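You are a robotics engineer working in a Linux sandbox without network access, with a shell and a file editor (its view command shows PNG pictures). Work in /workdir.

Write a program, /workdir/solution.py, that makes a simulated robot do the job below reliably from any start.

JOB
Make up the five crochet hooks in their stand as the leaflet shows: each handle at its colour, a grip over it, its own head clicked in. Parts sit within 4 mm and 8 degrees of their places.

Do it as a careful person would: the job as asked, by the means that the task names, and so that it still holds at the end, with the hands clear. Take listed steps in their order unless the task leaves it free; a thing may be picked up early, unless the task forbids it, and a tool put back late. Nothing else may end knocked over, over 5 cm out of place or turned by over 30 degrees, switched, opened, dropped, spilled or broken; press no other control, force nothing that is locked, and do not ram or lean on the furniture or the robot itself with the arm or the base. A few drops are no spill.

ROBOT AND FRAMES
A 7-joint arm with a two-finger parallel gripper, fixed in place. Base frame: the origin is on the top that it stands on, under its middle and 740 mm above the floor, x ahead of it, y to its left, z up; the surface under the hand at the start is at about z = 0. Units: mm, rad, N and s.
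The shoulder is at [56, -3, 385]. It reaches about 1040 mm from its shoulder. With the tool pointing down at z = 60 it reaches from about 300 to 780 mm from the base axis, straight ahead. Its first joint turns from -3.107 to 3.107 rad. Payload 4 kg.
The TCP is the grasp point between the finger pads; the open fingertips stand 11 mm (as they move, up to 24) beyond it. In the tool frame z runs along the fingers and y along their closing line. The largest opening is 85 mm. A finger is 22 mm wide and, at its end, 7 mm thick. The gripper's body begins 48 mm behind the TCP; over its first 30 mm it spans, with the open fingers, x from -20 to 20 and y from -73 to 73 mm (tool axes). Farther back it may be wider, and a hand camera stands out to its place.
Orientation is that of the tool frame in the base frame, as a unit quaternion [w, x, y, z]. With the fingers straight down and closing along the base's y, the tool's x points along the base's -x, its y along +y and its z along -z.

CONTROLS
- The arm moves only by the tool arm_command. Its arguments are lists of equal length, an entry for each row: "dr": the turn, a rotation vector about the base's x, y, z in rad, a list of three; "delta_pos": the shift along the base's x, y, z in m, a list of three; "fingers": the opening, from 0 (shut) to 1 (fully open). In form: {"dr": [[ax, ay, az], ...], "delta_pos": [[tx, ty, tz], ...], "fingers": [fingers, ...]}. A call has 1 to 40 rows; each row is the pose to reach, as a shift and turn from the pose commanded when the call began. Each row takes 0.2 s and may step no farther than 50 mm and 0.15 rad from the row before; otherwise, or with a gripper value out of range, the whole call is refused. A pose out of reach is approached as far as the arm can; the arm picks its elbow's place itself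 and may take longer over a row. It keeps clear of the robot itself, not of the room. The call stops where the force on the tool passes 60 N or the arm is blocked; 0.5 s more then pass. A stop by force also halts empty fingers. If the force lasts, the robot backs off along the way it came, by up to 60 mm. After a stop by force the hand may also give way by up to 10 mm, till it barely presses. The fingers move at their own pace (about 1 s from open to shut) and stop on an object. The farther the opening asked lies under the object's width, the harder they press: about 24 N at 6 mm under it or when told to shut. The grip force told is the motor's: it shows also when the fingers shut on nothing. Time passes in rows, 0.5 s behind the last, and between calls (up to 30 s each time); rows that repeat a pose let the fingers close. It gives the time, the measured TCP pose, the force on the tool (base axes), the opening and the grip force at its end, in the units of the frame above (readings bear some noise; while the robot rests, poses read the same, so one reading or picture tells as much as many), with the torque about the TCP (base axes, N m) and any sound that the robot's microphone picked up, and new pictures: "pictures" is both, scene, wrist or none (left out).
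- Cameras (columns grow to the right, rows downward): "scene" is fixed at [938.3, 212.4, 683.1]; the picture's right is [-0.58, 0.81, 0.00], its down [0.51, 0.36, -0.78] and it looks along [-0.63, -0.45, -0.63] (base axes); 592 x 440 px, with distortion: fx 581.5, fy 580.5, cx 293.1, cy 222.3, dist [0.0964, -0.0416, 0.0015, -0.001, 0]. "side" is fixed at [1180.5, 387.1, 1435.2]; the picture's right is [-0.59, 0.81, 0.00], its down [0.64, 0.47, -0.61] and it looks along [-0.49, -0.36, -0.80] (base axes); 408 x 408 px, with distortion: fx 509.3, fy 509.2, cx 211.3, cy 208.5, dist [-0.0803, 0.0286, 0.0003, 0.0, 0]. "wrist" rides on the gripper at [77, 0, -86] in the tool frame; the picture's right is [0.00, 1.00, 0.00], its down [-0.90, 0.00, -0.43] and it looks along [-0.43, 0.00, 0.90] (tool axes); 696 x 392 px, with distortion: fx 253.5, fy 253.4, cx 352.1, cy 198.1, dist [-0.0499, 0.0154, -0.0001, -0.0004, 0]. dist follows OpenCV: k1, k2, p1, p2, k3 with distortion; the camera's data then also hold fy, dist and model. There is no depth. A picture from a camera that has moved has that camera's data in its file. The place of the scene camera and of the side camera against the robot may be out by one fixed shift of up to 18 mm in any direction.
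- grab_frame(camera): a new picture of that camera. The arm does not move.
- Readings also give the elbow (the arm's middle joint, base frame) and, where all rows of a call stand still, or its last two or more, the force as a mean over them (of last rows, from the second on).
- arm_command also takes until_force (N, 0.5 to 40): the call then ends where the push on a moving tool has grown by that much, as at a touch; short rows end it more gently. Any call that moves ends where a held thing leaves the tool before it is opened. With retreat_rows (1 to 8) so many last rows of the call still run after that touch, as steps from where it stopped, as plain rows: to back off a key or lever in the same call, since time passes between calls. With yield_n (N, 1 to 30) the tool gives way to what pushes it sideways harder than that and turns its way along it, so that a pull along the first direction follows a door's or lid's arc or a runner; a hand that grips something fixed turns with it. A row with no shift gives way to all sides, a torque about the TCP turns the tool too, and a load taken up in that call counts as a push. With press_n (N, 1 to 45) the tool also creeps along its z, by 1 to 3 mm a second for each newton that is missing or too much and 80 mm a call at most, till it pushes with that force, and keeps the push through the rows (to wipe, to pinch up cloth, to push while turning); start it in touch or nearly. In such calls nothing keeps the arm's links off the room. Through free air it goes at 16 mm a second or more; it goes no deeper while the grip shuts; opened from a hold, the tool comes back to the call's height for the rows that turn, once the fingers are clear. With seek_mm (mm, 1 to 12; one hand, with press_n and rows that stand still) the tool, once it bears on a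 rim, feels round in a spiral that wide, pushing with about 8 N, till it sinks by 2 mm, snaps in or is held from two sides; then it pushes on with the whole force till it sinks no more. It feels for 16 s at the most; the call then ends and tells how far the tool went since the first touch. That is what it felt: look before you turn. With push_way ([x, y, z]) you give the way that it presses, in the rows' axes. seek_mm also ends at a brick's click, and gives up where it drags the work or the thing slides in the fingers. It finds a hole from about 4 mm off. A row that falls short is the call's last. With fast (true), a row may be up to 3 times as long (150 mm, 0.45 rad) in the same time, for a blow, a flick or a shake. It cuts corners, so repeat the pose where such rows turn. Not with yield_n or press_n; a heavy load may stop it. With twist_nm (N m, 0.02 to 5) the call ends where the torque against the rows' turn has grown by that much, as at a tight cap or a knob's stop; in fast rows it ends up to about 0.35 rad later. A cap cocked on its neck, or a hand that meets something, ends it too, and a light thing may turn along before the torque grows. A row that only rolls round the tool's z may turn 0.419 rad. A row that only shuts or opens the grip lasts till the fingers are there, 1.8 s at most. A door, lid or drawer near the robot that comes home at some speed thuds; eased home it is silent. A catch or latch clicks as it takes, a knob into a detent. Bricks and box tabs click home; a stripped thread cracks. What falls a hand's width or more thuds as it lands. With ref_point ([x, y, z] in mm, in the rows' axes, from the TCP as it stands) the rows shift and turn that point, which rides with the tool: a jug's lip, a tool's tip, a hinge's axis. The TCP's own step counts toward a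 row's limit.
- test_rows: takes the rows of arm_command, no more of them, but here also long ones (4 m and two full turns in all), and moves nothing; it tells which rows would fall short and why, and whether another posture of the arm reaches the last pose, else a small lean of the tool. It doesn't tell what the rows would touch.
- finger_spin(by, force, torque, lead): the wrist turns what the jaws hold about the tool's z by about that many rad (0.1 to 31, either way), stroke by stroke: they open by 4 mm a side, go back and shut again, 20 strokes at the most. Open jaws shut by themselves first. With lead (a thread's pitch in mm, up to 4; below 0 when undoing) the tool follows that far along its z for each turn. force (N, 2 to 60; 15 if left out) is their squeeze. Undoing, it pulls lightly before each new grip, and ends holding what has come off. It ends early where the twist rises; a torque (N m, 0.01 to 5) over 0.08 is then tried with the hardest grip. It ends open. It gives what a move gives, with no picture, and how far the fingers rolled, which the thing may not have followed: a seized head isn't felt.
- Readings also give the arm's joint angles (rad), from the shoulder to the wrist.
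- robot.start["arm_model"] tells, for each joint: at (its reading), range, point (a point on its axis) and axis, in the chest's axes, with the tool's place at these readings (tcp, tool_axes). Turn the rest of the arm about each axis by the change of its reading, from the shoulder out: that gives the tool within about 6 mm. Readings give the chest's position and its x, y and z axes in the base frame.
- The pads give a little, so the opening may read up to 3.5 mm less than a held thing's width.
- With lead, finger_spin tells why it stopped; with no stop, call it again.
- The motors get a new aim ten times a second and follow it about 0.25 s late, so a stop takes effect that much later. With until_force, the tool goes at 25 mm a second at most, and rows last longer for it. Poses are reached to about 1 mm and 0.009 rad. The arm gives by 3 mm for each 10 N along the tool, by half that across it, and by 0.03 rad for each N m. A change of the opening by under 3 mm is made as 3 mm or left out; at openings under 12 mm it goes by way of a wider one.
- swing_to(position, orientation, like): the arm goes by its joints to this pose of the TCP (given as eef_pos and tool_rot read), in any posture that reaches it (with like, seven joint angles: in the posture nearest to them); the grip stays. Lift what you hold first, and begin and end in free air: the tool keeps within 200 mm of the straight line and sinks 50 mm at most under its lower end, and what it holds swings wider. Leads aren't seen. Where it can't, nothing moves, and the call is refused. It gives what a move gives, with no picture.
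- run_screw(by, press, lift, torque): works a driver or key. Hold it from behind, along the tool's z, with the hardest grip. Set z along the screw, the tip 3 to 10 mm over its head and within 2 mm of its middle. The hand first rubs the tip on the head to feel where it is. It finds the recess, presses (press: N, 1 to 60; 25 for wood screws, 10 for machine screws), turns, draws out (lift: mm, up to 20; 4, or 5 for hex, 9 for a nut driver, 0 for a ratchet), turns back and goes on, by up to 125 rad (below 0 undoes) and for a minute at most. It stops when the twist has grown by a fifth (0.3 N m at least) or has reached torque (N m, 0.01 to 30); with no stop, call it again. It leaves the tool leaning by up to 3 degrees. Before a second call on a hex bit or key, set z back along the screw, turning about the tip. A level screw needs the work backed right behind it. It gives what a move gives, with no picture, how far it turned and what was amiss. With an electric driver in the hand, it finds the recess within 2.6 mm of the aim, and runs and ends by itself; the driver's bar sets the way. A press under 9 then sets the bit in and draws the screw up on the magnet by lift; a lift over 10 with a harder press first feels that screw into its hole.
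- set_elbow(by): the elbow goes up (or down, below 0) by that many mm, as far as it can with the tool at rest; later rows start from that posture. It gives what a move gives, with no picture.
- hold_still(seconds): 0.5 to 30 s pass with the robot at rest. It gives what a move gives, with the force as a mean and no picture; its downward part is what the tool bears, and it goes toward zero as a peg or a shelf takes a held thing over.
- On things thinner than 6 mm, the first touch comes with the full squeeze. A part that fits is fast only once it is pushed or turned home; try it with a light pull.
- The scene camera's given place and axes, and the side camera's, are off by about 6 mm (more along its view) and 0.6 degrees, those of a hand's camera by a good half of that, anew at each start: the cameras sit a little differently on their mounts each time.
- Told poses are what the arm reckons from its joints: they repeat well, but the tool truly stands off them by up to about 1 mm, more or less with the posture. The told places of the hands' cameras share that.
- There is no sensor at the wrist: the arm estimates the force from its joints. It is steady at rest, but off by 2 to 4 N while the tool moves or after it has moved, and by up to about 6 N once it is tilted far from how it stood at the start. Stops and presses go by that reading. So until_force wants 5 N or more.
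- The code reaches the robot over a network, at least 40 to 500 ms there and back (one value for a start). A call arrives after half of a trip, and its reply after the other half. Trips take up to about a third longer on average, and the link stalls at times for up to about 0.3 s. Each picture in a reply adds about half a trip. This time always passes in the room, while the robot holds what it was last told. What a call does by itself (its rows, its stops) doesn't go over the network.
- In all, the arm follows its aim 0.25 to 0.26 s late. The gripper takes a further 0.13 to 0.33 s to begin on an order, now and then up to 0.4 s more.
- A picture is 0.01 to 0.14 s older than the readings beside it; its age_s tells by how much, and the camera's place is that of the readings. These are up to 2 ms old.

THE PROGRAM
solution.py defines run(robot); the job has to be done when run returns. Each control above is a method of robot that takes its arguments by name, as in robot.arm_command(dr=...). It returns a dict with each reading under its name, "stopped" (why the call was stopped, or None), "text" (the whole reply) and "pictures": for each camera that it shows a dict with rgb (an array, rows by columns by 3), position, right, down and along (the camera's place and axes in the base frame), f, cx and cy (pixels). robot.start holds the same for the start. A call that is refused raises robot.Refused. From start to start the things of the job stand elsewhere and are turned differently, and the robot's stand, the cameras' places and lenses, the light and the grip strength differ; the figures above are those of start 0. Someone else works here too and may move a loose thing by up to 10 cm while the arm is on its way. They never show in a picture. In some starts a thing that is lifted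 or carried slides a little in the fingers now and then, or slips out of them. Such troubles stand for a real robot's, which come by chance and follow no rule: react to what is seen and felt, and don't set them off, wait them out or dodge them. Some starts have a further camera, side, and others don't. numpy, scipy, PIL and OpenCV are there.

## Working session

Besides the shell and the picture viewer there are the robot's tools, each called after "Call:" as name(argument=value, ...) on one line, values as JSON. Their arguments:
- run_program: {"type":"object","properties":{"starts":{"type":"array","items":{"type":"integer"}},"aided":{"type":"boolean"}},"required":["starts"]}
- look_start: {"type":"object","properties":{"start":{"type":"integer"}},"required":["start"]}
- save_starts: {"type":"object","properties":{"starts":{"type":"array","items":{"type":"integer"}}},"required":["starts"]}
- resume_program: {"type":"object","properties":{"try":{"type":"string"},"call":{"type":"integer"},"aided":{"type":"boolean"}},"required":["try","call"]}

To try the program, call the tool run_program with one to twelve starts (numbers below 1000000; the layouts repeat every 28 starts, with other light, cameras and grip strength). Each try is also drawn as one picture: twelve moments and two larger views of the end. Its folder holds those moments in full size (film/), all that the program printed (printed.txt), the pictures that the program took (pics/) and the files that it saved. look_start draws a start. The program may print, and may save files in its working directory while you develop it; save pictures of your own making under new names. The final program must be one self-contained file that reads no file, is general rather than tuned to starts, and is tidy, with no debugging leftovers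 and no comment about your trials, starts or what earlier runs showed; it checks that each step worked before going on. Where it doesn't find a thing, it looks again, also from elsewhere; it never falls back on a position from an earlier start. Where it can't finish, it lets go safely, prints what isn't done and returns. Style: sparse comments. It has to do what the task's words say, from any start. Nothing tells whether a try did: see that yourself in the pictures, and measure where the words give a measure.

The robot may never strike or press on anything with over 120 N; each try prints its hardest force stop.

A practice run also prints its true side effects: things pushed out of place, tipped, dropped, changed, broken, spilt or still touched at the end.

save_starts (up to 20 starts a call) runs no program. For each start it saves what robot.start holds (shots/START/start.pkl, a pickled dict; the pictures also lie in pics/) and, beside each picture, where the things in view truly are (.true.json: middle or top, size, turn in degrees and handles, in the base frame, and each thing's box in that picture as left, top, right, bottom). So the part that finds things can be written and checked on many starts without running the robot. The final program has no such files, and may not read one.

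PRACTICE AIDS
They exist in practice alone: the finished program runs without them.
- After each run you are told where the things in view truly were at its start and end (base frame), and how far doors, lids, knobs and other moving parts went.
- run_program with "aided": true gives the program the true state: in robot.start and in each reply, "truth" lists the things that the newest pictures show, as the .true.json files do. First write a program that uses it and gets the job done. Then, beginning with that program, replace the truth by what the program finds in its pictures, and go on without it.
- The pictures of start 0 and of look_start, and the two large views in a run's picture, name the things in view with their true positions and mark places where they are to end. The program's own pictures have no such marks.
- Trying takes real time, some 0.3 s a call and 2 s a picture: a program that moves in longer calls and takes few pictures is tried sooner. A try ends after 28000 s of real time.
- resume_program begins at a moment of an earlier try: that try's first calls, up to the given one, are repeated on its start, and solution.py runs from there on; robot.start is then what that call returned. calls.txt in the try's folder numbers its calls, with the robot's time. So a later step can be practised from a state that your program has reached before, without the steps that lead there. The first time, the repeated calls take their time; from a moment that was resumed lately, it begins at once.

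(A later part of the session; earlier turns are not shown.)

```bash
cd /workdir; mkdir -p v; python3 -c "
from PIL import Image
for c in ['scene','wrist']:
    im=Image.open(f'shots/0/pics/000_{c}.png'); im.resize((im.width*3,im.height*3),Image.LANCZOS).save(f'v/{c}0.png')
"
python3 - <<'E'
import json,glob,pickle
for i in range(28):
    s=pickle.load(open(f'/workdir/shots/{i}/start.pkl','rb'))
    T={}
    for c in ['scene','wrist','side']:
        try: d=json.load(open(f'/workdir/shots/{i}/pics/000_{c}.true.json'))
        except: continue
        for t in d['things']: T[(t['name'],tuple(t['centre']))]=t
    print('==',i,s['eef_pos'],s['tool_rot'],list(s['pictures']),s['pictures']['scene']['position'],len(T))
    for k,t in sorted(T.items(),key=lambda x:(x[0][0].split()[-1],x[0][0])): print('   ',t['name'],t['centre'],t['size'],t['yaw'],t['tilt'],t['foot_top_z'])
E
```

```text
== 0 [284.5, -348.5, 333.2] [0.0, 0.0, 1.0, 0.0] ['scene', 'wrist', 'side'] [938.3 212.4 683.1] 16
    rubber grip [699.0, -252.0, 20.0] [21.0, 20.0, 39.0] -168.0 0 [0.0, 39.0]
    rubber grip [566.0, -269.0, 20.0] [21.0, 20.0, 39.0] 18.0 0 [0.0, 39.0]
    rubber grip [185.0, -332.0, 20.0] [21.0, 20.0, 39.0] 68.0 0 [0.0, 39.0]
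    rubber grip [133.0, -269.0, 20.0] [21.0, 20.0, 39.0] 156.0 0 [0.0, 39.0]
    rubber grip [155.0, -375.0, 20.0] [21.0, 20.0, 39.0] 159.0 0 [0.0, 39.0]
    blue hook handle [630.0, -163.0, 49.0] [16.0, 16.0, 86.0] -173.0 0 [6.0, 92.0]
    green hook handle [531.0, -174.0, 49.0] [16.0, 16.0, 86.0] -173.0 0 [6.0, 92.0]
    purple hook handle [481.0, -180.0, 49.0] [16.0, 16.0, 86.0] -173.0 0 [6.0, 92.0]
    red hook handle [432.0, -186.0, 49.0] [16.0, 16.0, 86.0] -173.0 0 [6.0, 92.0]
    yellow hook handle [581.0, -169.0, 49.0] [16.0, 16.0, 86.0] -173.0 0 [6.0, 92.0]
    blue hook head [153.0, -116.0, 44.0] [16.0, 16.0, 68.0] 162.0 0 [10.0, 78.0]
    green hook head [201.0, -131.0, 44.0] [16.0, 16.0, 68.0] 162.0 0 [10.0, 78.0]
    purple hook head [296.0, -162.0, 44.0] [16.0, 16.0, 68.0] 162.0 0 [10.0, 78.0]
    red hook head [344.0, -177.0, 44.0] [16.0, 16.0, 68.0] 162.0 0 [10.0, 78.0]
    yellow hook head [249.0, -146.0, 44.0] [16.0, 16.0, 68.0] 162.0 0 [10.0, 78.0]
    hook stand [387.0, -309.0, 17.0] [270.0, 72.0, 34.0] -177.0 0 [0.0, 34.0]
== 1 [488.6, -271.7, 284.5] [0.0, 0.0, 1.0, 0.0] ['scene', 'wrist', 'side'] [ 854.4 -615.3  785.7] 16
    rubber grip [417.0, -665.0, 20.0] [21.0, 20.0, 39.0] -160.0 0 [0.0, 39.0]
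    rubber grip [348.0, -617.0, 20.0] [21.0, 20.0, 39.0] 135.0 0 [0.0, 39.0]
    rubber grip [39.0, -408.0, 20.0] [21.0, 20.0, 39.0] 44.0 0 [0.0, 39.0]
    rubber grip [112.0, -365.0, 20.0] [21.0, 20.0, 39.0] 137.0 0 [0.0, 39.0]
    rubber grip [72.0, -307.0, 20.0] [21.0, 20.0, 39.0] -75.0 0 [0.0, 39.0]
    blue hook handle [484.0, -552.0, 49.0] [16.0, 16.0, 86.0] 117.0 0 [6.0, 92.0]
    green hook handle [438.0, -463.0, 49.0] [16.0, 16.0, 86.0] 117.0 0 [6.0, 92.0]
    purple hook handle [416.0, -418.0, 49.0] [16.0, 16.0, 86.0] 117.0 0 [6.0, 92.0]
    red hook handle [393.0, -374.0, 49.0] [16.0, 16.0, 86.0] 117.0 0 [6.0, 92.0]
    yellow hook handle [461.0, -508.0, 49.0] [16.0, 16.0, 86.0] 117.0 0 [6.0, 92.0]
    blue hook head [218.0, -167.0, 44.0] [16.0, 16.0, 68.0] 115.0 0 [10.0, 78.0]
    green hook head [239.0, -212.0, 44.0] [16.0, 16.0, 68.0] 115.0 0 [10.0, 78.0]
    purple hook head [282.0, -302.0, 44.0] [16.0, 16.0, 68.0] 115.0 0 [10.0, 78.0]
    red hook head [303.0, -348.0, 44.0] [16.0, 16.0, 68.0] 115.0 0 [10.0, 78.0]
    yellow hook head [261.0, -257.0, 44.0] [16.0, 16.0, 68.0] 115.0 0 [10.0, 78.0]
    hook stand [224.0, -498.0, 17.0] [270.0, 72.0, 34.0] 144.0 0 [0.0, 34.0]
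== 2 [457.8, -293.0, 358.0] [0.0, 0.0, 1.0, 0.0] ['scene', 'wrist', 'side'] [ 866.4 -652.   608.3] 16
    rubber grip [196.0, -704.0, 20.0] [21.0, 20.0, 39.0] 86.0 0 [0.0, 39.0]
    rubber grip [233.0, -632.0, 20.0] [21.0, 20.0, 39.0] -20.0 0 [0.0, 39.0]
    rubber grip [20.0, -338.0, 20.0] [21.0, 20.0, 39.0] -161.0 0 [0.0, 39.0]
    rubber grip [-28.0, -281.0, 20.0] [21.0, 20.0, 39.0] 102.0 0 [0.0, 39.0]
    rubber grip [-69.0, -342.0, 20.0] [21.0, 20.0, 39.0] 90.0 0 [0.0, 39.0]
    blue hook handle [447.0, -542.0, 49.0] [16.0, 16.0, 86.0] 147.0 0 [6.0, 92.0]
    green hook handle [363.0, -487.0, 49.0] [16.0, 16.0, 86.0] 147.0 0 [6.0, 92.0]
    purple hook handle [321.0, -460.0, 49.0] [16.0, 16.0, 86.0] 147.0 0 [6.0, 92.0]
    red hook handle [279.0, -433.0, 49.0] [16.0, 16.0, 86.0] 147.0 0 [6.0, 92.0]
    yellow hook handle [405.0, -514.0, 49.0] [16.0, 16.0, 86.0] 147.0 0 [6.0, 92.0]
    blue hook head [29.0, -226.0, 44.0] [16.0, 16.0, 68.0] 139.0 0 [10.0, 78.0]
    green hook head [67.0, -258.0, 44.0] [16.0, 16.0, 68.0] 139.0 0 [10.0, 78.0]
    purple hook head [143.0, -323.0, 44.0] [16.0, 16.0, 68.0] 139.0 0 [10.0, 78.0]
    red hook head [181.0, -356.0, 44.0] [16.0, 16.0, 68.0] 139.0 0 [10.0, 78.0]
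    yellow hook head [105.0, -291.0, 44.0] [16.0, 16.0, 68.0] 139.0 0 [10.0, 78.0]
    hook stand [125.0, -490.0, 17.0] [270.0, 72.0, 34.0] 129.0 0 [0.0, 34.0]
== 3 [481.5, 167.9, 295.7] [0.0, 0.0, 1.0, 0.0] ['scene', 'wrist', 'side'] [937.2 206.4 883.5] 16
    rubber grip [788.0, -353.0, 20.0] [21.0, 20.0, 39.0] 93.0 0 [0.0, 39.0]
    rubber grip [605.0, -273.0, 20.0] [21.0, 20.0, 39.0] -140.0 0 [0.0, 39.0]
    rubber grip [235.0, -286.0, 20.0] [21.0, 20.0, 39.0] -104.0 0 [0.0, 39.0]
    rubber grip [219.0, -337.0, 20.0] [21.0, 20.0, 39.0] -151.0 0 [0.0, 39.0]
    rubber grip [166.0, -454.0, 20.0] [21.0, 20.0, 39.0] 170.0 0 [0.0, 39.0]
    blue hook handle [691.0, -174.0, 49.0] [16.0, 16.0, 86.0] 155.0 0 [6.0, 92.0]
    green hook handle [600.0, -133.0, 49.0] [16.0, 16.0, 86.0] 155.0 0 [6.0, 92.0]
    purple hook handle [554.0, -112.0, 49.0] [16.0, 16.0, 86.0] 155.0 0 [6.0, 92.0]
    red hook handle [509.0, -91.0, 49.0] [16.0, 16.0, 86.0] 155.0 0 [6.0, 92.0]
    yellow hook handle [645.0, -153.0, 49.0] [16.0, 16.0, 86.0] 155.0 0 [6.0, 92.0]
    blue hook head [198.0, -174.0, 44.0] [16.0, 16.0, 68.0] -177.0 0 [10.0, 78.0]
    green hook head [248.0, -171.0, 44.0] [16.0, 16.0, 68.0] -177.0 0 [10.0, 78.0]
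    purple hook head [348.0, -165.0, 44.0] [16.0, 16.0, 68.0] -177.0 0 [10.0, 78.0]
    red hook head [398.0, -162.0, 44.0] [16.0, 16.0, 68.0] -177.0 0 [10.0, 78.0]
    yellow hook head [298.0, -168.0, 44.0] [16.0, 16.0, 68.0] -177.0 0 [10.0, 78.0]
    hook stand [420.0, -295.0, 17.0] [270.0, 72.0, 34.0] -175.0 0 [0.0, 34.0]
== 4 [224.5, -401.2, 335.7] [0.0, 0.0, 1.0, 0.0] ['scene', 'wrist', 'side'] [1007.1  -88.7  634.6] 16
    rubber grip [559.0, -373.0, 20.0] [21.0, 20.0, 39.0] 66.0 0 [0.0, 39.0]
    rubber grip [530.0, -297.0, 20.0] [21.0, 20.0, 39.0] -96.0 0 [0.0, 39.0]
    rubber grip [140.0, -382.0, 20.0] [21.0, 20.0, 39.0] 78.0 0 [0.0, 39.0]
    rubber grip [89.0, -416.0, 20.0] [21.0, 20.0, 39.0] -27.0 0 [0.0, 39.0]
    rubber grip [82.0, -286.0, 20.0] [21.0, 20.0, 39.0] 149.0 0 [0.0, 39.0]
    blue hook handle [587.0, -196.0, 49.0] [16.0, 16.0, 86.0] 179.0 0 [6.0, 92.0]
    green hook handle [487.0, -194.0, 49.0] [16.0, 16.0, 86.0] 179.0 0 [6.0, 92.0]
    purple hook handle [437.0, -193.0, 49.0] [16.0, 16.0, 86.0] 179.0 0 [6.0, 92.0]
    red hook handle [387.0, -192.0, 49.0] [16.0, 16.0, 86.0] 179.0 0 [6.0, 92.0]
    yellow hook handle [537.0, -195.0, 49.0] [16.0, 16.0, 86.0] 179.0 0 [6.0, 92.0]
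    blue hook head [97.0, -223.0, 44.0] [16.0, 16.0, 68.0] -172.0 0 [10.0, 78.0]
    green hook head [147.0, -216.0, 44.0] [16.0, 16.0, 68.0] -172.0 0 [10.0, 78.0]
    purple hook head [246.0, -201.0, 44.0] [16.0, 16.0, 68.0] -172.0 0 [10.0, 78.0]
    red hook head [295.0, -194.0, 44.0] [16.0, 16.0, 68.0] -172.0 0 [10.0, 78.0]
    yellow hook head [196.0, -209.0, 44.0] [16.0, 16.0, 68.0] -172.0 0 [10.0, 78.0]
    hook stand [337.0, -353.0, 17.0] [270.0, 72.0, 34.0] 165.0 0 [0.0, 34.0]
== 5 [80.0, -435.5, 290.7] [0.0, 0.0, 1.0, 0.0] ['scene', 'wrist', 'side'] [ 959.1 -344.5  771.3] 16
    rubber grip [420.0, -691.0, 20.0] [21.0, 20.0, 39.0] -171.0 0 [0.0, 39.0]
    rubber grip [365.0, -529.0, 20.0] [21.0, 20.0, 39.0] -55.0 0 [0.0, 39.0]
    rubber grip [76.0, -302.0, 20.0] [21.0, 20.0, 39.0] 171.0 0 [0.0, 39.0]
    rubber grip [21.0, -324.0, 20.0] [21.0, 20.0, 39.0] 147.0 0 [0.0, 39.0]
    rubber grip [-28.0, -279.0, 20.0] [21.0, 20.0, 39.0] 88.0 0 [0.0, 39.0]
    blue hook handle [425.0, -415.0, 49.0] [16.0, 16.0, 86.0] 125.0 0 [6.0, 92.0]
    green hook handle [367.0, -333.0, 49.0] [16.0, 16.0, 86.0] 125.0 0 [6.0, 92.0]
    purple hook handle [339.0, -292.0, 49.0] [16.0, 16.0, 86.0] 125.0 0 [6.0, 92.0]
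    red hook handle [310.0, -251.0, 49.0] [16.0, 16.0, 86.0] 125.0 0 [6.0, 92.0]
    yellow hook handle [396.0, -374.0, 49.0] [16.0, 16.0, 86.0] 125.0 0 [6.0, 92.0]
    blue hook head [96.0, -237.0, 44.0] [16.0, 16.0, 68.0] 141.0 0 [10.0, 78.0]
    green hook head [135.0, -268.0, 44.0] [16.0, 16.0, 68.0] 141.0 0 [10.0, 78.0]
    purple hook head [212.0, -332.0, 44.0] [16.0, 16.0, 68.0] 141.0 0 [10.0, 78.0]
    red hook head [251.0, -363.0, 44.0] [16.0, 16.0, 68.0] 141.0 0 [10.0, 78.0]
    yellow hook head [174.0, -300.0, 44.0] [16.0, 16.0, 68.0] 141.0 0 [10.0, 78.0]
    hook stand [172.0, -453.0, 17.0] [270.0, 72.0, 34.0] 142.0 0 [0.0, 34.0]
== 6 [325.6, 358.8, 352.1] [0.0, 0.001, 1.0, 0.001] ['scene', 'wrist', 'side'] [ 722.2 1026.2  600.8] 16
    rubber grip [823.0, 500.0, 20.0] [21.0, 20.0, 39.0] 155.0 0 [0.0, 39.0]
    rubber grip [922.0, 285.0, 20.0] [21.0, 20.0, 39.0] 57.0 0 [0.0, 39.0]
    rubber grip [565.0, 125.0, 20.0] [21.0, 20.0, 39.0] 0.0 0 [0.0, 39.0]
    rubber grip [650.0, 77.0, 20.0] [21.0, 20.0, 39.0] -170.0 0 [0.0, 39.0]
    rubber grip [570.0, 50.0, 20.0] [21.0, 20.0, 39.0] -109.0 0 [0.0, 39.0]
    blue hook handle [669.0, 472.0, 49.0] [16.0, 16.0, 86.0] -132.0 0 [6.0, 92.0]
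    green hook handle [602.0, 398.0, 49.0] [16.0, 16.0, 86.0] -132.0 0 [6.0, 92.0]
    purple hook handle [568.0, 361.0, 49.0] [16.0, 16.0, 86.0] -132.0 0 [6.0, 92.0]
    red hook handle [535.0, 324.0, 49.0] [16.0, 16.0, 86.0] -132.0 0 [6.0, 92.0]
    yellow hook handle [636.0, 435.0, 49.0] [16.0, 16.0, 86.0] -132.0 0 [6.0, 92.0]
    blue hook head [470.0, 159.0, 44.0] [16.0, 16.0, 68.0] -135.0 0 [10.0, 78.0]
    green hook head [506.0, 194.0, 44.0] [16.0, 16.0, 68.0] -135.0 0 [10.0, 78.0]
    purple hook head [576.0, 265.0, 44.0] [16.0, 16.0, 68.0] -135.0 0 [10.0, 78.0]
    red hook head [612.0, 301.0, 44.0] [16.0, 16.0, 68.0] -135.0 0 [10.0, 78.0]
    yellow hook head [541.0, 230.0, 44.0] [16.0, 16.0, 68.0] -135.0 0 [10.0, 78.0]
    hook stand [737.0, 250.0, 17.0] [270.0, 72.0, 34.0] -127.0 0 [0.0, 34.0]
== 7 [354.1, -347.8, 248.6] [0.0, 0.0, 1.0, 0.0] ['scene', 'wrist', 'side'] [1000.1  -99.9  764.4] 16
    rubber grip [728.0, -107.0, 20.0] [21.0, 20.0, 39.0] -48.0 0 [0.0, 39.0]
    rubber grip [492.0, -150.0, 20.0] [21.0, 20.0, 39.0] 161.0 0 [0.0, 39.0]
    rubber grip [211.0, -274.0, 20.0] [21.0, 20.0, 39.0] 168.0 0 [0.0, 39.0]
    rubber grip [192.0, -231.0, 20.0] [21.0, 20.0, 39.0] 170.0 0 [0.0, 39.0]
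    rubber grip [123.0, -248.0, 20.0] [21.0, 20.0, 39.0] 149.0 0 [0.0, 39.0]
    blue hook handle [663.0, -77.0, 49.0] [16.0, 16.0, 86.0] -176.0 0 [6.0, 92.0]
    green hook handle [564.0, -84.0, 49.0] [16.0, 16.0, 86.0] -176.0 0 [6.0, 92.0]
    purple hook handle [514.0, -88.0, 49.0] [16.0, 16.0, 86.0] -176.0 0 [6.0, 92.0]
    red hook handle [464.0, -91.0, 49.0] [16.0, 16.0, 86.0] -176.0 0 [6.0, 92.0]
    yellow hook handle [613.0, -81.0, 49.0] [16.0, 16.0, 86.0] -176.0 0 [6.0, 92.0]
    blue hook head [181.0, -133.0, 44.0] [16.0, 16.0, 68.0] -159.0 0 [10.0, 78.0]
    green hook head [228.0, -114.0, 44.0] [16.0, 16.0, 68.0] -159.0 0 [10.0, 78.0]
    purple hook head [321.0, -78.0, 44.0] [16.0, 16.0, 68.0] -159.0 0 [10.0, 78.0]
    red hook head [367.0, -59.0, 44.0] [16.0, 16.0, 68.0] -159.0 0 [10.0, 78.0]
    yellow hook head [274.0, -96.0, 44.0] [16.0, 16.0, 68.0] -159.0 0 [10.0, 78.0]
    hook stand [432.0, -268.0, 17.0] [270.0, 72.0, 34.0] -179.0 0 [0.0, 34.0]
== 8 [536.3, 89.0, 351.8] [0.001, 0.0, 1.0, 0.0] ['scene', 'wrist', 'side'] [1365.6   40.8  660.6] 16
    rubber grip [962.0, -346.0, 20.0] [21.0, 20.0, 39.0] -95.0 0 [0.0, 39.0]
    rubber grip [909.0, -240.0, 20.0] [21.0, 20.0, 39.0] 38.0 0 [0.0, 39.0]
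    rubber grip [403.0, -262.0, 20.0] [21.0, 20.0, 39.0] 169.0 0 [0.0, 39.0]
    rubber grip [388.0, -416.0, 20.0] [21.0, 20.0, 39.0] -162.0 0 [0.0, 39.0]
    rubber grip [461.0, -278.0, 20.0] [21.0, 20.0, 39.0] -149.0 0 [0.0, 39.0]
    blue hook handle [835.0, -94.0, 49.0] [16.0, 16.0, 86.0] -178.0 0 [6.0, 92.0]
    green hook handle [735.0, -97.0, 49.0] [16.0, 16.0, 86.0] -178.0 0 [6.0, 92.0]
    purple hook handle [685.0, -98.0, 49.0] [16.0, 16.0, 86.0] -178.0 0 [6.0, 92.0]
    red hook handle [635.0, -100.0, 49.0] [16.0, 16.0, 86.0] -178.0 0 [6.0, 92.0]
    yellow hook handle [785.0, -96.0, 49.0] [16.0, 16.0, 86.0] -178.0 0 [6.0, 92.0]
    blue hook head [400.0, -188.0, 44.0] [16.0, 16.0, 68.0] -176.0 0 [10.0, 78.0]
    green hook head [450.0, -185.0, 44.0] [16.0, 16.0, 68.0] -176.0 0 [10.0, 78.0]
    purple hook head [550.0, -177.0, 44.0] [16.0, 16.0, 68.0] -176.0 0 [10.0, 78.0]
    red hook head [600.0, -173.0, 44.0] [16.0, 16.0, 68.0] -176.0 0 [10.0, 78.0]
    yellow hook head [500.0, -181.0, 44.0] [16.0, 16.0, 68.0] -176.0 0 [10.0, 78.0]
    hook stand [667.0, -312.0, 17.0] [270.0, 72.0, 34.0] -5.0 0 [0.0, 34.0]
== 9 [474.7, -227.2, 357.5] [0.0, 0.0, 1.0, 0.0] ['scene', 'wrist', 'side'] [1027.   195.8  740.7] 16
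    rubber grip [788.0, -243.0, 20.0] [21.0, 20.0, 39.0] -91.0 0 [0.0, 39.0]
    rubber grip [665.0, -272.0, 20.0] [21.0, 20.0, 39.0] 72.0 0 [0.0, 39.0]
    rubber grip [244.0, -398.0, 20.0] [21.0, 20.0, 39.0] 72.0 0 [0.0, 39.0]
    rubber grip [272.0, -310.0, 20.0] [21.0, 20.0, 39.0] 136.0 0 [0.0, 39.0]
    rubber grip [161.0, -423.0, 20.0] [21.0, 20.0, 39.0] -151.0 0 [0.0, 39.0]
    blue hook handle [647.0, -117.0, 49.0] [16.0, 16.0, 86.0] -177.0 0 [6.0, 92.0]
    green hook handle [547.0, -122.0, 49.0] [16.0, 16.0, 86.0] -177.0 0 [6.0, 92.0]
    purple hook handle [497.0, -125.0, 49.0] [16.0, 16.0, 86.0] -177.0 0 [6.0, 92.0]
    red hook handle [447.0, -128.0, 49.0] [16.0, 16.0, 86.0] -177.0 0 [6.0, 92.0]
    yellow hook handle [597.0, -120.0, 49.0] [16.0, 16.0, 86.0] -177.0 0 [6.0, 92.0]
    blue hook head [155.0, -236.0, 44.0] [16.0, 16.0, 68.0] 179.0 0 [10.0, 78.0]
    green hook head [205.0, -236.0, 44.0] [16.0, 16.0, 68.0] 179.0 0 [10.0, 78.0]
    purple hook head [305.0, -237.0, 44.0] [16.0, 16.0, 68.0] 179.0 0 [10.0, 78.0]
    red hook head [355.0, -238.0, 44.0] [16.0, 16.0, 68.0] 179.0 0 [10.0, 78.0]
    yellow hook head [255.0, -237.0, 44.0] [16.0, 16.0, 68.0] 179.0 0 [10.0, 78.0]
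    hook stand [443.0, -374.0, 17.0] [270.0, 72.0, 34.0] -175.0 0 [0.0, 34.0]
== 10 [94.2, 450.3, 313.3] [0.0, 0.0, 1.0, 0.001] ['scene', 'wrist', 'side'] [-314.8 1014.1  650.3] 16
    rubber grip [149.0, 779.0, 20.0] [21.0, 20.0, 39.0] 179.0 0 [0.0, 39.0]
    rubber grip [270.0, 614.0, 20.0] [21.0, 20.0, 39.0] -9.0 0 [0.0, 39.0]
    rubber grip [283.0, 232.0, 20.0] [21.0, 20.0, 39.0] -49.0 0 [0.0, 39.0]
    rubber grip [369.0, 191.0, 20.0] [21.0, 20.0, 39.0] -25.0 0 [0.0, 39.0]
    rubber grip [233.0, 244.0, 20.0] [21.0, 20.0, 39.0] -59.0 0 [0.0, 39.0]
    blue hook handle [129.0, 694.0, 49.0] [16.0, 16.0, 86.0] -93.0 0 [6.0, 92.0]
    green hook handle [124.0, 594.0, 49.0] [16.0, 16.0, 86.0] -93.0 0 [6.0, 92.0]
    purple hook handle [122.0, 544.0, 49.0] [16.0, 16.0, 86.0] -93.0 0 [6.0, 92.0]
    red hook handle [119.0, 494.0, 49.0] [16.0, 16.0, 86.0] -93.0 0 [6.0, 92.0]
    yellow hook handle [126.0, 644.0, 49.0] [16.0, 16.0, 86.0] -93.0 0 [6.0, 92.0]
    blue hook head [140.0, 151.0, 44.0] [16.0, 16.0, 68.0] -85.0 0 [10.0, 78.0]
    green hook head [136.0, 200.0, 44.0] [16.0, 16.0, 68.0] -85.0 0 [10.0, 78.0]
    purple hook head [127.0, 300.0, 44.0] [16.0, 16.0, 68.0] -85.0 0 [10.0, 78.0]
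< truncated lines 185-292 >
...0 0 [0.0, 39.0]
    rubber grip [-1.0, -295.0, 20.0] [21.0, 20.0, 39.0] 0.0 0 [0.0, 39.0]
    rubber grip [19.0, -358.0, 20.0] [21.0, 20.0, 39.0] 42.0 0 [0.0, 39.0]
    rubber grip [-79.0, -227.0, 20.0] [21.0, 20.0, 39.0] 118.0 0 [0.0, 39.0]
    blue hook handle [360.0, -576.0, 49.0] [16.0, 16.0, 86.0] 123.0 0 [6.0, 92.0]
    green hook handle [306.0, -492.0, 49.0] [16.0, 16.0, 86.0] 123.0 0 [6.0, 92.0]
    purple hook handle [279.0, -449.0, 49.0] [16.0, 16.0, 86.0] 123.0 0 [6.0, 92.0]
    red hook handle [252.0, -407.0, 49.0] [16.0, 16.0, 86.0] 123.0 0 [6.0, 92.0]
    yellow hook handle [333.0, -534.0, 49.0] [16.0, 16.0, 86.0] 123.0 0 [6.0, 92.0]
    blue hook head [35.0, -203.0, 44.0] [16.0, 16.0, 68.0] 127.0 0 [10.0, 78.0]
    green hook head [65.0, -243.0, 44.0] [16.0, 16.0, 68.0] 127.0 0 [10.0, 78.0]
    purple hook head [124.0, -323.0, 44.0] [16.0, 16.0, 68.0] 127.0 0 [10.0, 78.0]
    red hook head [154.0, -364.0, 44.0] [16.0, 16.0, 68.0] 127.0 0 [10.0, 78.0]
    yellow hook head [94.0, -283.0, 44.0] [16.0, 16.0, 68.0] 127.0 0 [10.0, 78.0]
    hook stand [92.0, -533.0, 17.0] [270.0, 72.0, 34.0] 117.0 0 [0.0, 34.0]
== 18 [333.9, 428.7, 328.1] [0.0, 0.0, 1.0, 0.0] ['scene', 'wrist', 'side'] [1147.7  590.8  588.8] 16
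    rubber grip [820.0, 43.0, 20.0] [21.0, 20.0, 39.0] -109.0 0 [0.0, 39.0]
    rubber grip [719.0, 90.0, 20.0] [21.0, 20.0, 39.0] -92.0 0 [0.0, 39.0]
    rubber grip [472.0, 210.0, 20.0] [21.0, 20.0, 39.0] -100.0 0 [0.0, 39.0]
    rubber grip [348.0, 77.0, 20.0] [21.0, 20.0, 39.0] 136.0 0 [0.0, 39.0]
    rubber grip [306.0, 82.0, 20.0] [21.0, 20.0, 39.0] -166.0 0 [0.0, 39.0]
    blue hook handle [797.0, 213.0, 49.0] [16.0, 16.0, 86.0] 180.0 0 [6.0, 92.0]
    green hook handle [697.0, 213.0, 49.0] [16.0, 16.0, 86.0] 180.0 0 [6.0, 92.0]
    purple hook handle [647.0, 214.0, 49.0] [16.0, 16.0, 86.0] 180.0 0 [6.0, 92.0]
    red hook handle [597.0, 214.0, 49.0] [16.0, 16.0, 86.0] 180.0 0 [6.0, 92.0]
    yellow hook handle [747.0, 213.0, 49.0] [16.0, 16.0, 86.0] 180.0 0 [6.0, 92.0]
    blue hook head [300.0, 268.0, 44.0] [16.0, 16.0, 68.0] -180.0 0 [10.0, 78.0]
    green hook head [350.0, 268.0, 44.0] [16.0, 16.0, 68.0] -180.0 0 [10.0, 78.0]
    purple hook head [450.0, 269.0, 44.0] [16.0, 16.0, 68.0] -180.0 0 [10.0, 78.0]
    red hook head [500.0, 269.0, 44.0] [16.0, 16.0, 68.0] -180.0 0 [10.0, 78.0]
    yellow hook head [400.0, 268.0, 44.0] [16.0, 16.0, 68.0] -180.0 0 [10.0, 78.0]
    hook stand [540.0, 125.0, 17.0] [270.0, 72.0, 34.0] 180.0 0 [0.0, 34.0]
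== 19 [156.6, -432.4, 349.7] [0.0, 0.0, 1.0, 0.0] ['scene', 'wrist', 'side'] [ 896.5 -464.1  742.9] 16
    rubber grip [327.0, -685.0, 20.0] [21.0, 20.0, 39.0] 5.0 0 [0.0, 39.0]
    rubber grip [330.0, -584.0, 20.0] [21.0, 20.0, 39.0] -148.0 0 [0.0, 39.0]
    rubber grip [2.0, -359.0, 20.0] [21.0, 20.0, 39.0] -130.0 0 [0.0, 39.0]
    rubber grip [25.0, -316.0, 20.0] [21.0, 20.0, 39.0] -75.0 0 [0.0, 39.0]
    rubber grip [-69.0, -352.0, 20.0] [21.0, 20.0, 39.0] 101.0 0 [0.0, 39.0]
    blue hook handle [452.0, -562.0, 49.0] [16.0, 16.0, 86.0] 135.0 0 [6.0, 92.0]
    green hook handle [381.0, -490.0, 49.0] [16.0, 16.0, 86.0] 135.0 0 [6.0, 92.0]
    purple hook handle [346.0, -455.0, 49.0] [16.0, 16.0, 86.0] 135.0 0 [6.0, 92.0]
    red hook handle [311.0, -419.0, 49.0] [16.0, 16.0, 86.0] 135.0 0 [6.0, 92.0]
    yellow hook handle [416.0, -526.0, 49.0] [16.0, 16.0, 86.0] 135.0 0 [6.0, 92.0]
    blue hook head [164.0, -174.0, 44.0] [16.0, 16.0, 68.0] 122.0 0 [10.0, 78.0]
    green hook head [191.0, -216.0, 44.0] [16.0, 16.0, 68.0] 122.0 0 [10.0, 78.0]
    purple hook head [244.0, -301.0, 44.0] [16.0, 16.0, 68.0] 122.0 0 [10.0, 78.0]
    red hook head [270.0, -343.0, 44.0] [16.0, 16.0, 68.0] 122.0 0 [10.0, 78.0]
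    yellow hook head [217.0, -259.0, 44.0] [16.0, 16.0, 68.0] 122.0 0 [10.0, 78.0]
    hook stand [176.0, -477.0, 17.0] [270.0, 72.0, 34.0] 156.0 0 [0.0, 34.0]
== 20 [9.7, -459.9, 340.5] [0.0, -0.001, 1.0, -0.001] ['scene', 'wrist', 'side'] [ 899.  -547.5  681.4] 16
    rubber grip [423.0, -663.0, 20.0] [21.0, 20.0, 39.0] 27.0 0 [0.0, 39.0]
    rubber grip [362.0, -583.0, 20.0] [21.0, 20.0, 39.0] -135.0 0 [0.0, 39.0]
    rubber grip [66.0, -308.0, 20.0] [21.0, 20.0, 39.0] 81.0 0 [0.0, 39.0]
    rubber grip [15.0, -288.0, 20.0] [21.0, 20.0, 39.0] 114.0 0 [0.0, 39.0]
    rubber grip [-22.0, -361.0, 20.0] [21.0, 20.0, 39.0] 96.0 0 [0.0, 39.0]
    blue hook handle [459.0, -553.0, 49.0] [16.0, 16.0, 86.0] 137.0 0 [6.0, 92.0]
    green hook handle [386.0, -485.0, 49.0] [16.0, 16.0, 86.0] 137.0 0 [6.0, 92.0]
    purple hook handle [349.0, -451.0, 49.0] [16.0, 16.0, 86.0] 137.0 0 [6.0, 92.0]
    red hook handle [313.0, -416.0, 49.0] [16.0, 16.0, 86.0] 137.0 0 [6.0, 92.0]
    yellow hook handle [422.0, -519.0, 49.0] [16.0, 16.0, 86.0] 137.0 0 [6.0, 92.0]
    blue hook head [135.0, -191.0, 44.0] [16.0, 16.0, 68.0] 131.0 0 [10.0, 78.0]
    green hook head [167.0, -229.0, 44.0] [16.0, 16.0, 68.0] 131.0 0 [10.0, 78.0]
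    purple hook head [232.0, -305.0, 44.0] [16.0, 16.0, 68.0] 131.0 0 [10.0, 78.0]
    red hook head [265.0, -343.0, 44.0] [16.0, 16.0, 68.0] 131.0 0 [10.0, 78.0]
    yellow hook head [200.0, -267.0, 44.0] [16.0, 16.0, 68.0] 131.0 0 [10.0, 78.0]
    hook stand [192.0, -485.0, 17.0] [270.0, 72.0, 34.0] 157.0 0 [0.0, 34.0]
== 21 [156.2, -520.8, 260.2] [0.0, 0.0, 1.0, -0.001] ['scene', 'wrist', 'side'] [1167.1 -536.7  923.3] 16
    rubber grip [168.0, -763.0, 20.0] [21.0, 20.0, 39.0] 74.0 0 [0.0, 39.0]
    rubber grip [234.0, -696.0, 20.0] [21.0, 20.0, 39.0] -42.0 0 [0.0, 39.0]
    rubber grip [-8.0, -454.0, 20.0] [21.0, 20.0, 39.0] -178.0 0 [0.0, 39.0]
    rubber grip [-36.0, -484.0, 20.0] [21.0, 20.0, 39.0] -139.0 0 [0.0, 39.0]
    rubber grip [16.0, -397.0, 20.0] [21.0, 20.0, 39.0] -161.0 0 [0.0, 39.0]
    blue hook handle [386.0, -625.0, 49.0] [16.0, 16.0, 86.0] 117.0 0 [6.0, 92.0]
    green hook handle [341.0, -536.0, 49.0] [16.0, 16.0, 86.0] 117.0 0 [6.0, 92.0]
    purple hook handle [318.0, -492.0, 49.0] [16.0, 16.0, 86.0] 117.0 0 [6.0, 92.0]
    red hook handle [296.0, -447.0, 49.0] [16.0, 16.0, 86.0] 117.0 0 [6.0, 92.0]
    yellow hook handle [364.0, -581.0, 49.0] [16.0, 16.0, 86.0] 117.0 0 [6.0, 92.0]
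    blue hook head [81.0, -268.0, 44.0] [16.0, 16.0, 68.0] 153.0 0 [10.0, 78.0]
    green hook head [126.0, -290.0, 44.0] [16.0, 16.0, 68.0] 153.0 0 [10.0, 78.0]
    purple hook head [215.0, -335.0, 44.0] [16.0, 16.0, 68.0] 153.0 0 [10.0, 78.0]
    red hook head [260.0, -358.0, 44.0] [16.0, 16.0, 68.0] 153.0 0 [10.0, 78.0]
    yellow hook head [171.0, -313.0, 44.0] [16.0, 16.0, 68.0] 153.0 0 [10.0, 78.0]
    hook stand [133.0, -557.0, 17.0] [270.0, 72.0, 34.0] -57.0 0 [0.0, 34.0]
== 22 [423.8, -339.9, 330.0] [0.0, 0.0, 1.0, 0.0] ['scene', 'wrist', 'side'] [1006.8 -263.6  616.6] 16
    rubber grip [451.0, -572.0, 20.0] [21.0, 20.0, 39.0] 94.0 0 [0.0, 39.0]
    rubber grip [362.0, -445.0, 20.0] [21.0, 20.0, 39.0] 155.0 0 [0.0, 39.0]
    rubber grip [0.0, -352.0, 20.0] [21.0, 20.0, 39.0] -136.0 0 [0.0, 39.0]
    rubber grip [-13.0, -277.0, 20.0] [21.0, 20.0, 39.0] 118.0 0 [0.0, 39.0]
    rubber grip [-66.0, -197.0, 20.0] [21.0, 20.0, 39.0] 111.0 0 [0.0, 39.0]
    blue hook handle [410.0, -377.0, 49.0] [16.0, 16.0, 86.0] 130.0 0 [6.0, 92.0]
    green hook handle [346.0, -300.0, 49.0] [16.0, 16.0, 86.0] 130.0 0 [6.0, 92.0]
    purple hook handle [313.0, -262.0, 49.0] [16.0, 16.0, 86.0] 130.0 0 [6.0, 92.0]
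    red hook handle [281.0, -224.0, 49.0] [16.0, 16.0, 86.0] 130.0 0 [6.0, 92.0]
    yellow hook handle [378.0, -339.0, 49.0] [16.0, 16.0, 86.0] 130.0 0 [6.0, 92.0]
    blue hook head [61.0, -182.0, 44.0] [16.0, 16.0, 68.0] 133.0 0 [10.0, 78.0]
    green hook head [95.0, -218.0, 44.0] [16.0, 16.0, 68.0] 133.0 0 [10.0, 78.0]
    purple hook head [163.0, -291.0, 44.0] [16.0, 16.0, 68.0] 133.0 0 [10.0, 78.0]
    red hook head [197.0, -328.0, 44.0] [16.0, 16.0, 68.0] 133.0 0 [10.0, 78.0]
    yellow hook head [129.0, -255.0, 44.0] [16.0, 16.0, 68.0] 133.0 0 [10.0, 78.0]
    hook stand [174.0, -470.0, 17.0] [270.0, 72.0, 34.0] 127.0 0 [0.0, 34.0]
== 23 [466.5, 259.1, 340.1] [0.0, 0.0, 1.0, 0.0] ['scene', 'wrist', 'side'] [1077.7  293.4  611.1] 16
    rubber grip [619.0, -112.0, 20.0] [21.0, 20.0, 39.0] 105.0 0 [0.0, 39.0]
    rubber grip [639.0, -177.0, 20.0] [21.0, 20.0, 39.0] 146.0 0 [0.0, 39.0]
    rubber grip [213.0, -252.0, 20.0] [21.0, 20.0, 39.0] 133.0 0 [0.0, 39.0]
    rubber grip [227.0, -185.0, 20.0] [21.0, 20.0, 39.0] -12.0 0 [0.0, 39.0]
    rubber grip [175.0, -314.0, 20.0] [21.0, 20.0, 39.0] -124.0 0 [0.0, 39.0]
    blue hook handle [669.0, -32.0, 49.0] [16.0, 16.0, 86.0] 177.0 0 [6.0, 92.0]
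    green hook handle [569.0, -28.0, 49.0] [16.0, 16.0, 86.0] 177.0 0 [6.0, 92.0]
    purple hook handle [519.0, -25.0, 49.0] [16.0, 16.0, 86.0] 177.0 0 [6.0, 92.0]
    red hook handle [469.0, -23.0, 49.0] [16.0, 16.0, 86.0] 177.0 0 [6.0, 92.0]
    yellow hook handle [619.0, -30.0, 49.0] [16.0, 16.0, 86.0] 177.0 0 [6.0, 92.0]
    blue hook head [199.0, -38.0, 44.0] [16.0, 16.0, 68.0] -170.0 0 [10.0, 78.0]
    green hook head [248.0, -29.0, 44.0] [16.0, 16.0, 68.0] -170.0 0 [10.0, 78.0]
    purple hook head [346.0, -12.0, 44.0] [16.0, 16.0, 68.0] -170.0 0 [10.0, 78.0]
    red hook head [395.0, -3.0, 44.0] [16.0, 16.0, 68.0] -170.0 0 [10.0, 78.0]
    yellow hook head [297.0, -20.0, 44.0] [16.0, 16.0, 68.0] -170.0 0 [10.0, 78.0]
    hook stand [443.0, -193.0, 17.0] [270.0, 72.0, 34.0] 164.0 0 [0.0, 34.0]
== 24 [461.1, -288.0, 358.4] [0.001, 0.0, 1.0, -0.001] ['scene', 'wrist', 'side'] [1000.4 -393.2  685.1] 16
    rubber grip [387.0, -618.0, 20.0] [21.0, 20.0, 39.0] -47.0 0 [0.0, 39.0]
    rubber grip [451.0, -549.0, 20.0] [21.0, 20.0, 39.0] 36.0 0 [0.0, 39.0]
    rubber grip [47.0, -395.0, 20.0] [21.0, 20.0, 39.0] 34.0 0 [0.0, 39.0]
    rubber grip [69.0, -316.0, 20.0] [21.0, 20.0, 39.0] 53.0 0 [0.0, 39.0]
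    rubber grip [139.0, -171.0, 20.0] [21.0, 20.0, 39.0] 105.0 0 [0.0, 39.0]
    blue hook handle [554.0, -481.0, 49.0] [16.0, 16.0, 86.0] 150.0 0 [6.0, 92.0]
    green hook handle [468.0, -431.0, 49.0] [16.0, 16.0, 86.0] 150.0 0 [6.0, 92.0]
    purple hook handle [424.0, -406.0, 49.0] [16.0, 16.0, 86.0] 150.0 0 [6.0, 92.0]
    red hook handle [381.0, -381.0, 49.0] [16.0, 16.0, 86.0] 150.0 0 [6.0, 92.0]
    yellow hook handle [511.0, -456.0, 49.0] [16.0, 16.0, 86.0] 150.0 0 [6.0, 92.0]
    blue hook head [205.0, -157.0, 44.0] [16.0, 16.0, 68.0] 136.0 0 [10.0, 78.0]
    green hook head [241.0, -192.0, 44.0] [16.0, 16.0, 68.0] 136.0 0 [10.0, 78.0]
    purple hook head [314.0, -261.0, 44.0] [16.0, 16.0, 68.0] 136.0 0 [10.0, 78.0]
    red hook head [350.0, -296.0, 44.0] [16.0, 16.0, 68.0] 136.0 0 [10.0, 78.0]
    yellow hook head [278.0, -227.0, 44.0] [16.0, 16.0, 68.0] 136.0 0 [10.0, 78.0]
    hook stand [249.0, -436.0, 17.0] [270.0, 72.0, 34.0] 132.0 0 [0.0, 34.0]
== 25 [254.3, -392.1, 344.0] [0.0, 0.0, 1.0, 0.0] ['scene', 'wrist', 'side'] [ 773.5 -698.2  743.2] 16
    rubber grip [420.0, -609.0, 20.0] [21.0, 20.0, 39.0] 91.0 0 [0.0, 39.0]
    rubber grip [303.0, -691.0, 20.0] [21.0, 20.0, 39.0] -77.0 0 [0.0, 39.0]
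    rubber grip [-10.0, -436.0, 20.0] [21.0, 20.0, 39.0] 84.0 0 [0.0, 39.0]
    rubber grip [6.0, -318.0, 20.0] [21.0, 20.0, 39.0] -132.0 0 [0.0, 39.0]
    rubber grip [-22.0, -364.0, 20.0] [21.0, 20.0, 39.0] 144.0 0 [0.0, 39.0]
    blue hook handle [458.0, -521.0, 49.0] [16.0, 16.0, 86.0] 122.0 0 [6.0, 92.0]
    green hook handle [405.0, -436.0, 49.0] [16.0, 16.0, 86.0] 122.0 0 [6.0, 92.0]
    purple hook handle [379.0, -393.0, 49.0] [16.0, 16.0, 86.0] 122.0 0 [6.0, 92.0]
    red hook handle [353.0, -350.0, 49.0] [16.0, 16.0, 86.0] 122.0 0 [6.0, 92.0]
    yellow hook handle [432.0, -478.0, 49.0] [16.0, 16.0, 86.0] 122.0 0 [6.0, 92.0]
    blue hook head [115.0, -191.0, 44.0] [16.0, 16.0, 68.0] 113.0 0 [10.0, 78.0]
    green hook head [135.0, -237.0, 44.0] [16.0, 16.0, 68.0] 113.0 0 [10.0, 78.0]
    purple hook head [173.0, -329.0, 44.0] [16.0, 16.0, 68.0] 113.0 0 [10.0, 78.0]
    red hook head [193.0, -375.0, 44.0] [16.0, 16.0, 68.0] 113.0 0 [10.0, 78.0]
    yellow hook head [154.0, -283.0, 44.0] [16.0, 16.0, 68.0] 113.0 0 [10.0, 78.0]
    hook stand [162.0, -562.0, 17.0] [270.0, 72.0, 34.0] -46.0 0 [0.0, 34.0]
== 26 [403.5, -299.4, 275.8] [0.0, -0.001, 1.0, 0.0] ['scene', 'wrist', 'side'] [ 853.1 -706.9  649. ] 16
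    rubber grip [408.0, -574.0, 20.0] [21.0, 20.0, 39.0] -67.0 0 [0.0, 39.0]
    rubber grip [259.0, -617.0, 20.0] [21.0, 20.0, 39.0] 131.0 0 [0.0, 39.0]
    rubber grip [51.0, -367.0, 20.0] [21.0, 20.0, 39.0] 123.0 0 [0.0, 39.0]
    rubber grip [-11.0, -321.0, 20.0] [21.0, 20.0, 39.0] -31.0 0 [0.0, 39.0]
    rubber grip [-28.0, -256.0, 20.0] [21.0, 20.0, 39.0] 121.0 0 [0.0, 39.0]
    blue hook handle [514.0, -513.0, 49.0] [16.0, 16.0, 86.0] 147.0 0 [6.0, 92.0]
    green hook handle [430.0, -458.0, 49.0] [16.0, 16.0, 86.0] 147.0 0 [6.0, 92.0]
    purple hook handle [388.0, -431.0, 49.0] [16.0, 16.0, 86.0] 147.0 0 [6.0, 92.0]
    red hook handle [346.0, -404.0, 49.0] [16.0, 16.0, 86.0] 147.0 0 [6.0, 92.0]
    yellow hook handle [472.0, -485.0, 49.0] [16.0, 16.0, 86.0] 147.0 0 [6.0, 92.0]
    blue hook head [85.0, -190.0, 44.0] [16.0, 16.0, 68.0] 132.0 0 [10.0, 78.0]
    green hook head [118.0, -227.0, 44.0] [16.0, 16.0, 68.0] 132.0 0 [10.0, 78.0]
    purple hook head [185.0, -301.0, 44.0] [16.0, 16.0, 68.0] 132.0 0 [10.0, 78.0]
    red hook head [219.0, -338.0, 44.0] [16.0, 16.0, 68.0] 132.0 0 [10.0, 78.0]
    yellow hook head [152.0, -264.0, 44.0] [16.0, 16.0, 68.0] 132.0 0 [10.0, 78.0]
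    hook stand [214.0, -457.0, 17.0] [270.0, 72.0, 34.0] 138.0 0 [0.0, 34.0]
== 27 [513.4, 36.4, 310.1] [0.0, 0.0, 1.0, 0.0] ['scene', 'wrist', 'side'] [940.   62.2 745.3] 16
    rubber grip [597.0, -185.0, 20.0] [21.0, 20.0, 39.0] 165.0 0 [0.0, 39.0]
    rubber grip [613.0, -272.0, 20.0] [21.0, 20.0, 39.0] -33.0 0 [0.0, 39.0]
    rubber grip [189.0, -387.0, 20.0] [21.0, 20.0, 39.0] 29.0 0 [0.0, 39.0]
    rubber grip [133.0, -332.0, 20.0] [21.0, 20.0, 39.0] -152.0 0 [0.0, 39.0]
    rubber grip [65.0, -183.0, 20.0] [21.0, 20.0, 39.0] 163.0 0 [0.0, 39.0]
    blue hook handle [557.0, -73.0, 49.0] [16.0, 16.0, 86.0] -177.0 0 [6.0, 92.0]
    green hook handle [457.0, -78.0, 49.0] [16.0, 16.0, 86.0] -177.0 0 [6.0, 92.0]
    purple hook handle [408.0, -81.0, 49.0] [16.0, 16.0, 86.0] -177.0 0 [6.0, 92.0]
    red hook handle [358.0, -84.0, 49.0] [16.0, 16.0, 86.0] -177.0 0 [6.0, 92.0]
    yellow hook handle [507.0, -76.0, 49.0] [16.0, 16.0, 86.0] -177.0 0 [6.0, 92.0]
    blue hook head [190.0, -175.0, 44.0] [16.0, 16.0, 68.0] -180.0 0 [10.0, 78.0]
    green hook head [240.0, -175.0, 44.0] [16.0, 16.0, 68.0] -180.0 0 [10.0, 78.0]
    purple hook head [340.0, -175.0, 44.0] [16.0, 16.0, 68.0] -180.0 0 [10.0, 78.0]
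    red hook head [390.0, -174.0, 44.0] [16.0, 16.0, 68.0] -180.0 0 [10.0, 78.0]
    yellow hook head [290.0, -175.0, 44.0] [16.0, 16.0, 68.0] -180.0 0 [10.0, 78.0]
    hook stand [403.0, -294.0, 17.0] [270.0, 72.0, 34.0] -165.0 0 [0.0, 34.0]
```

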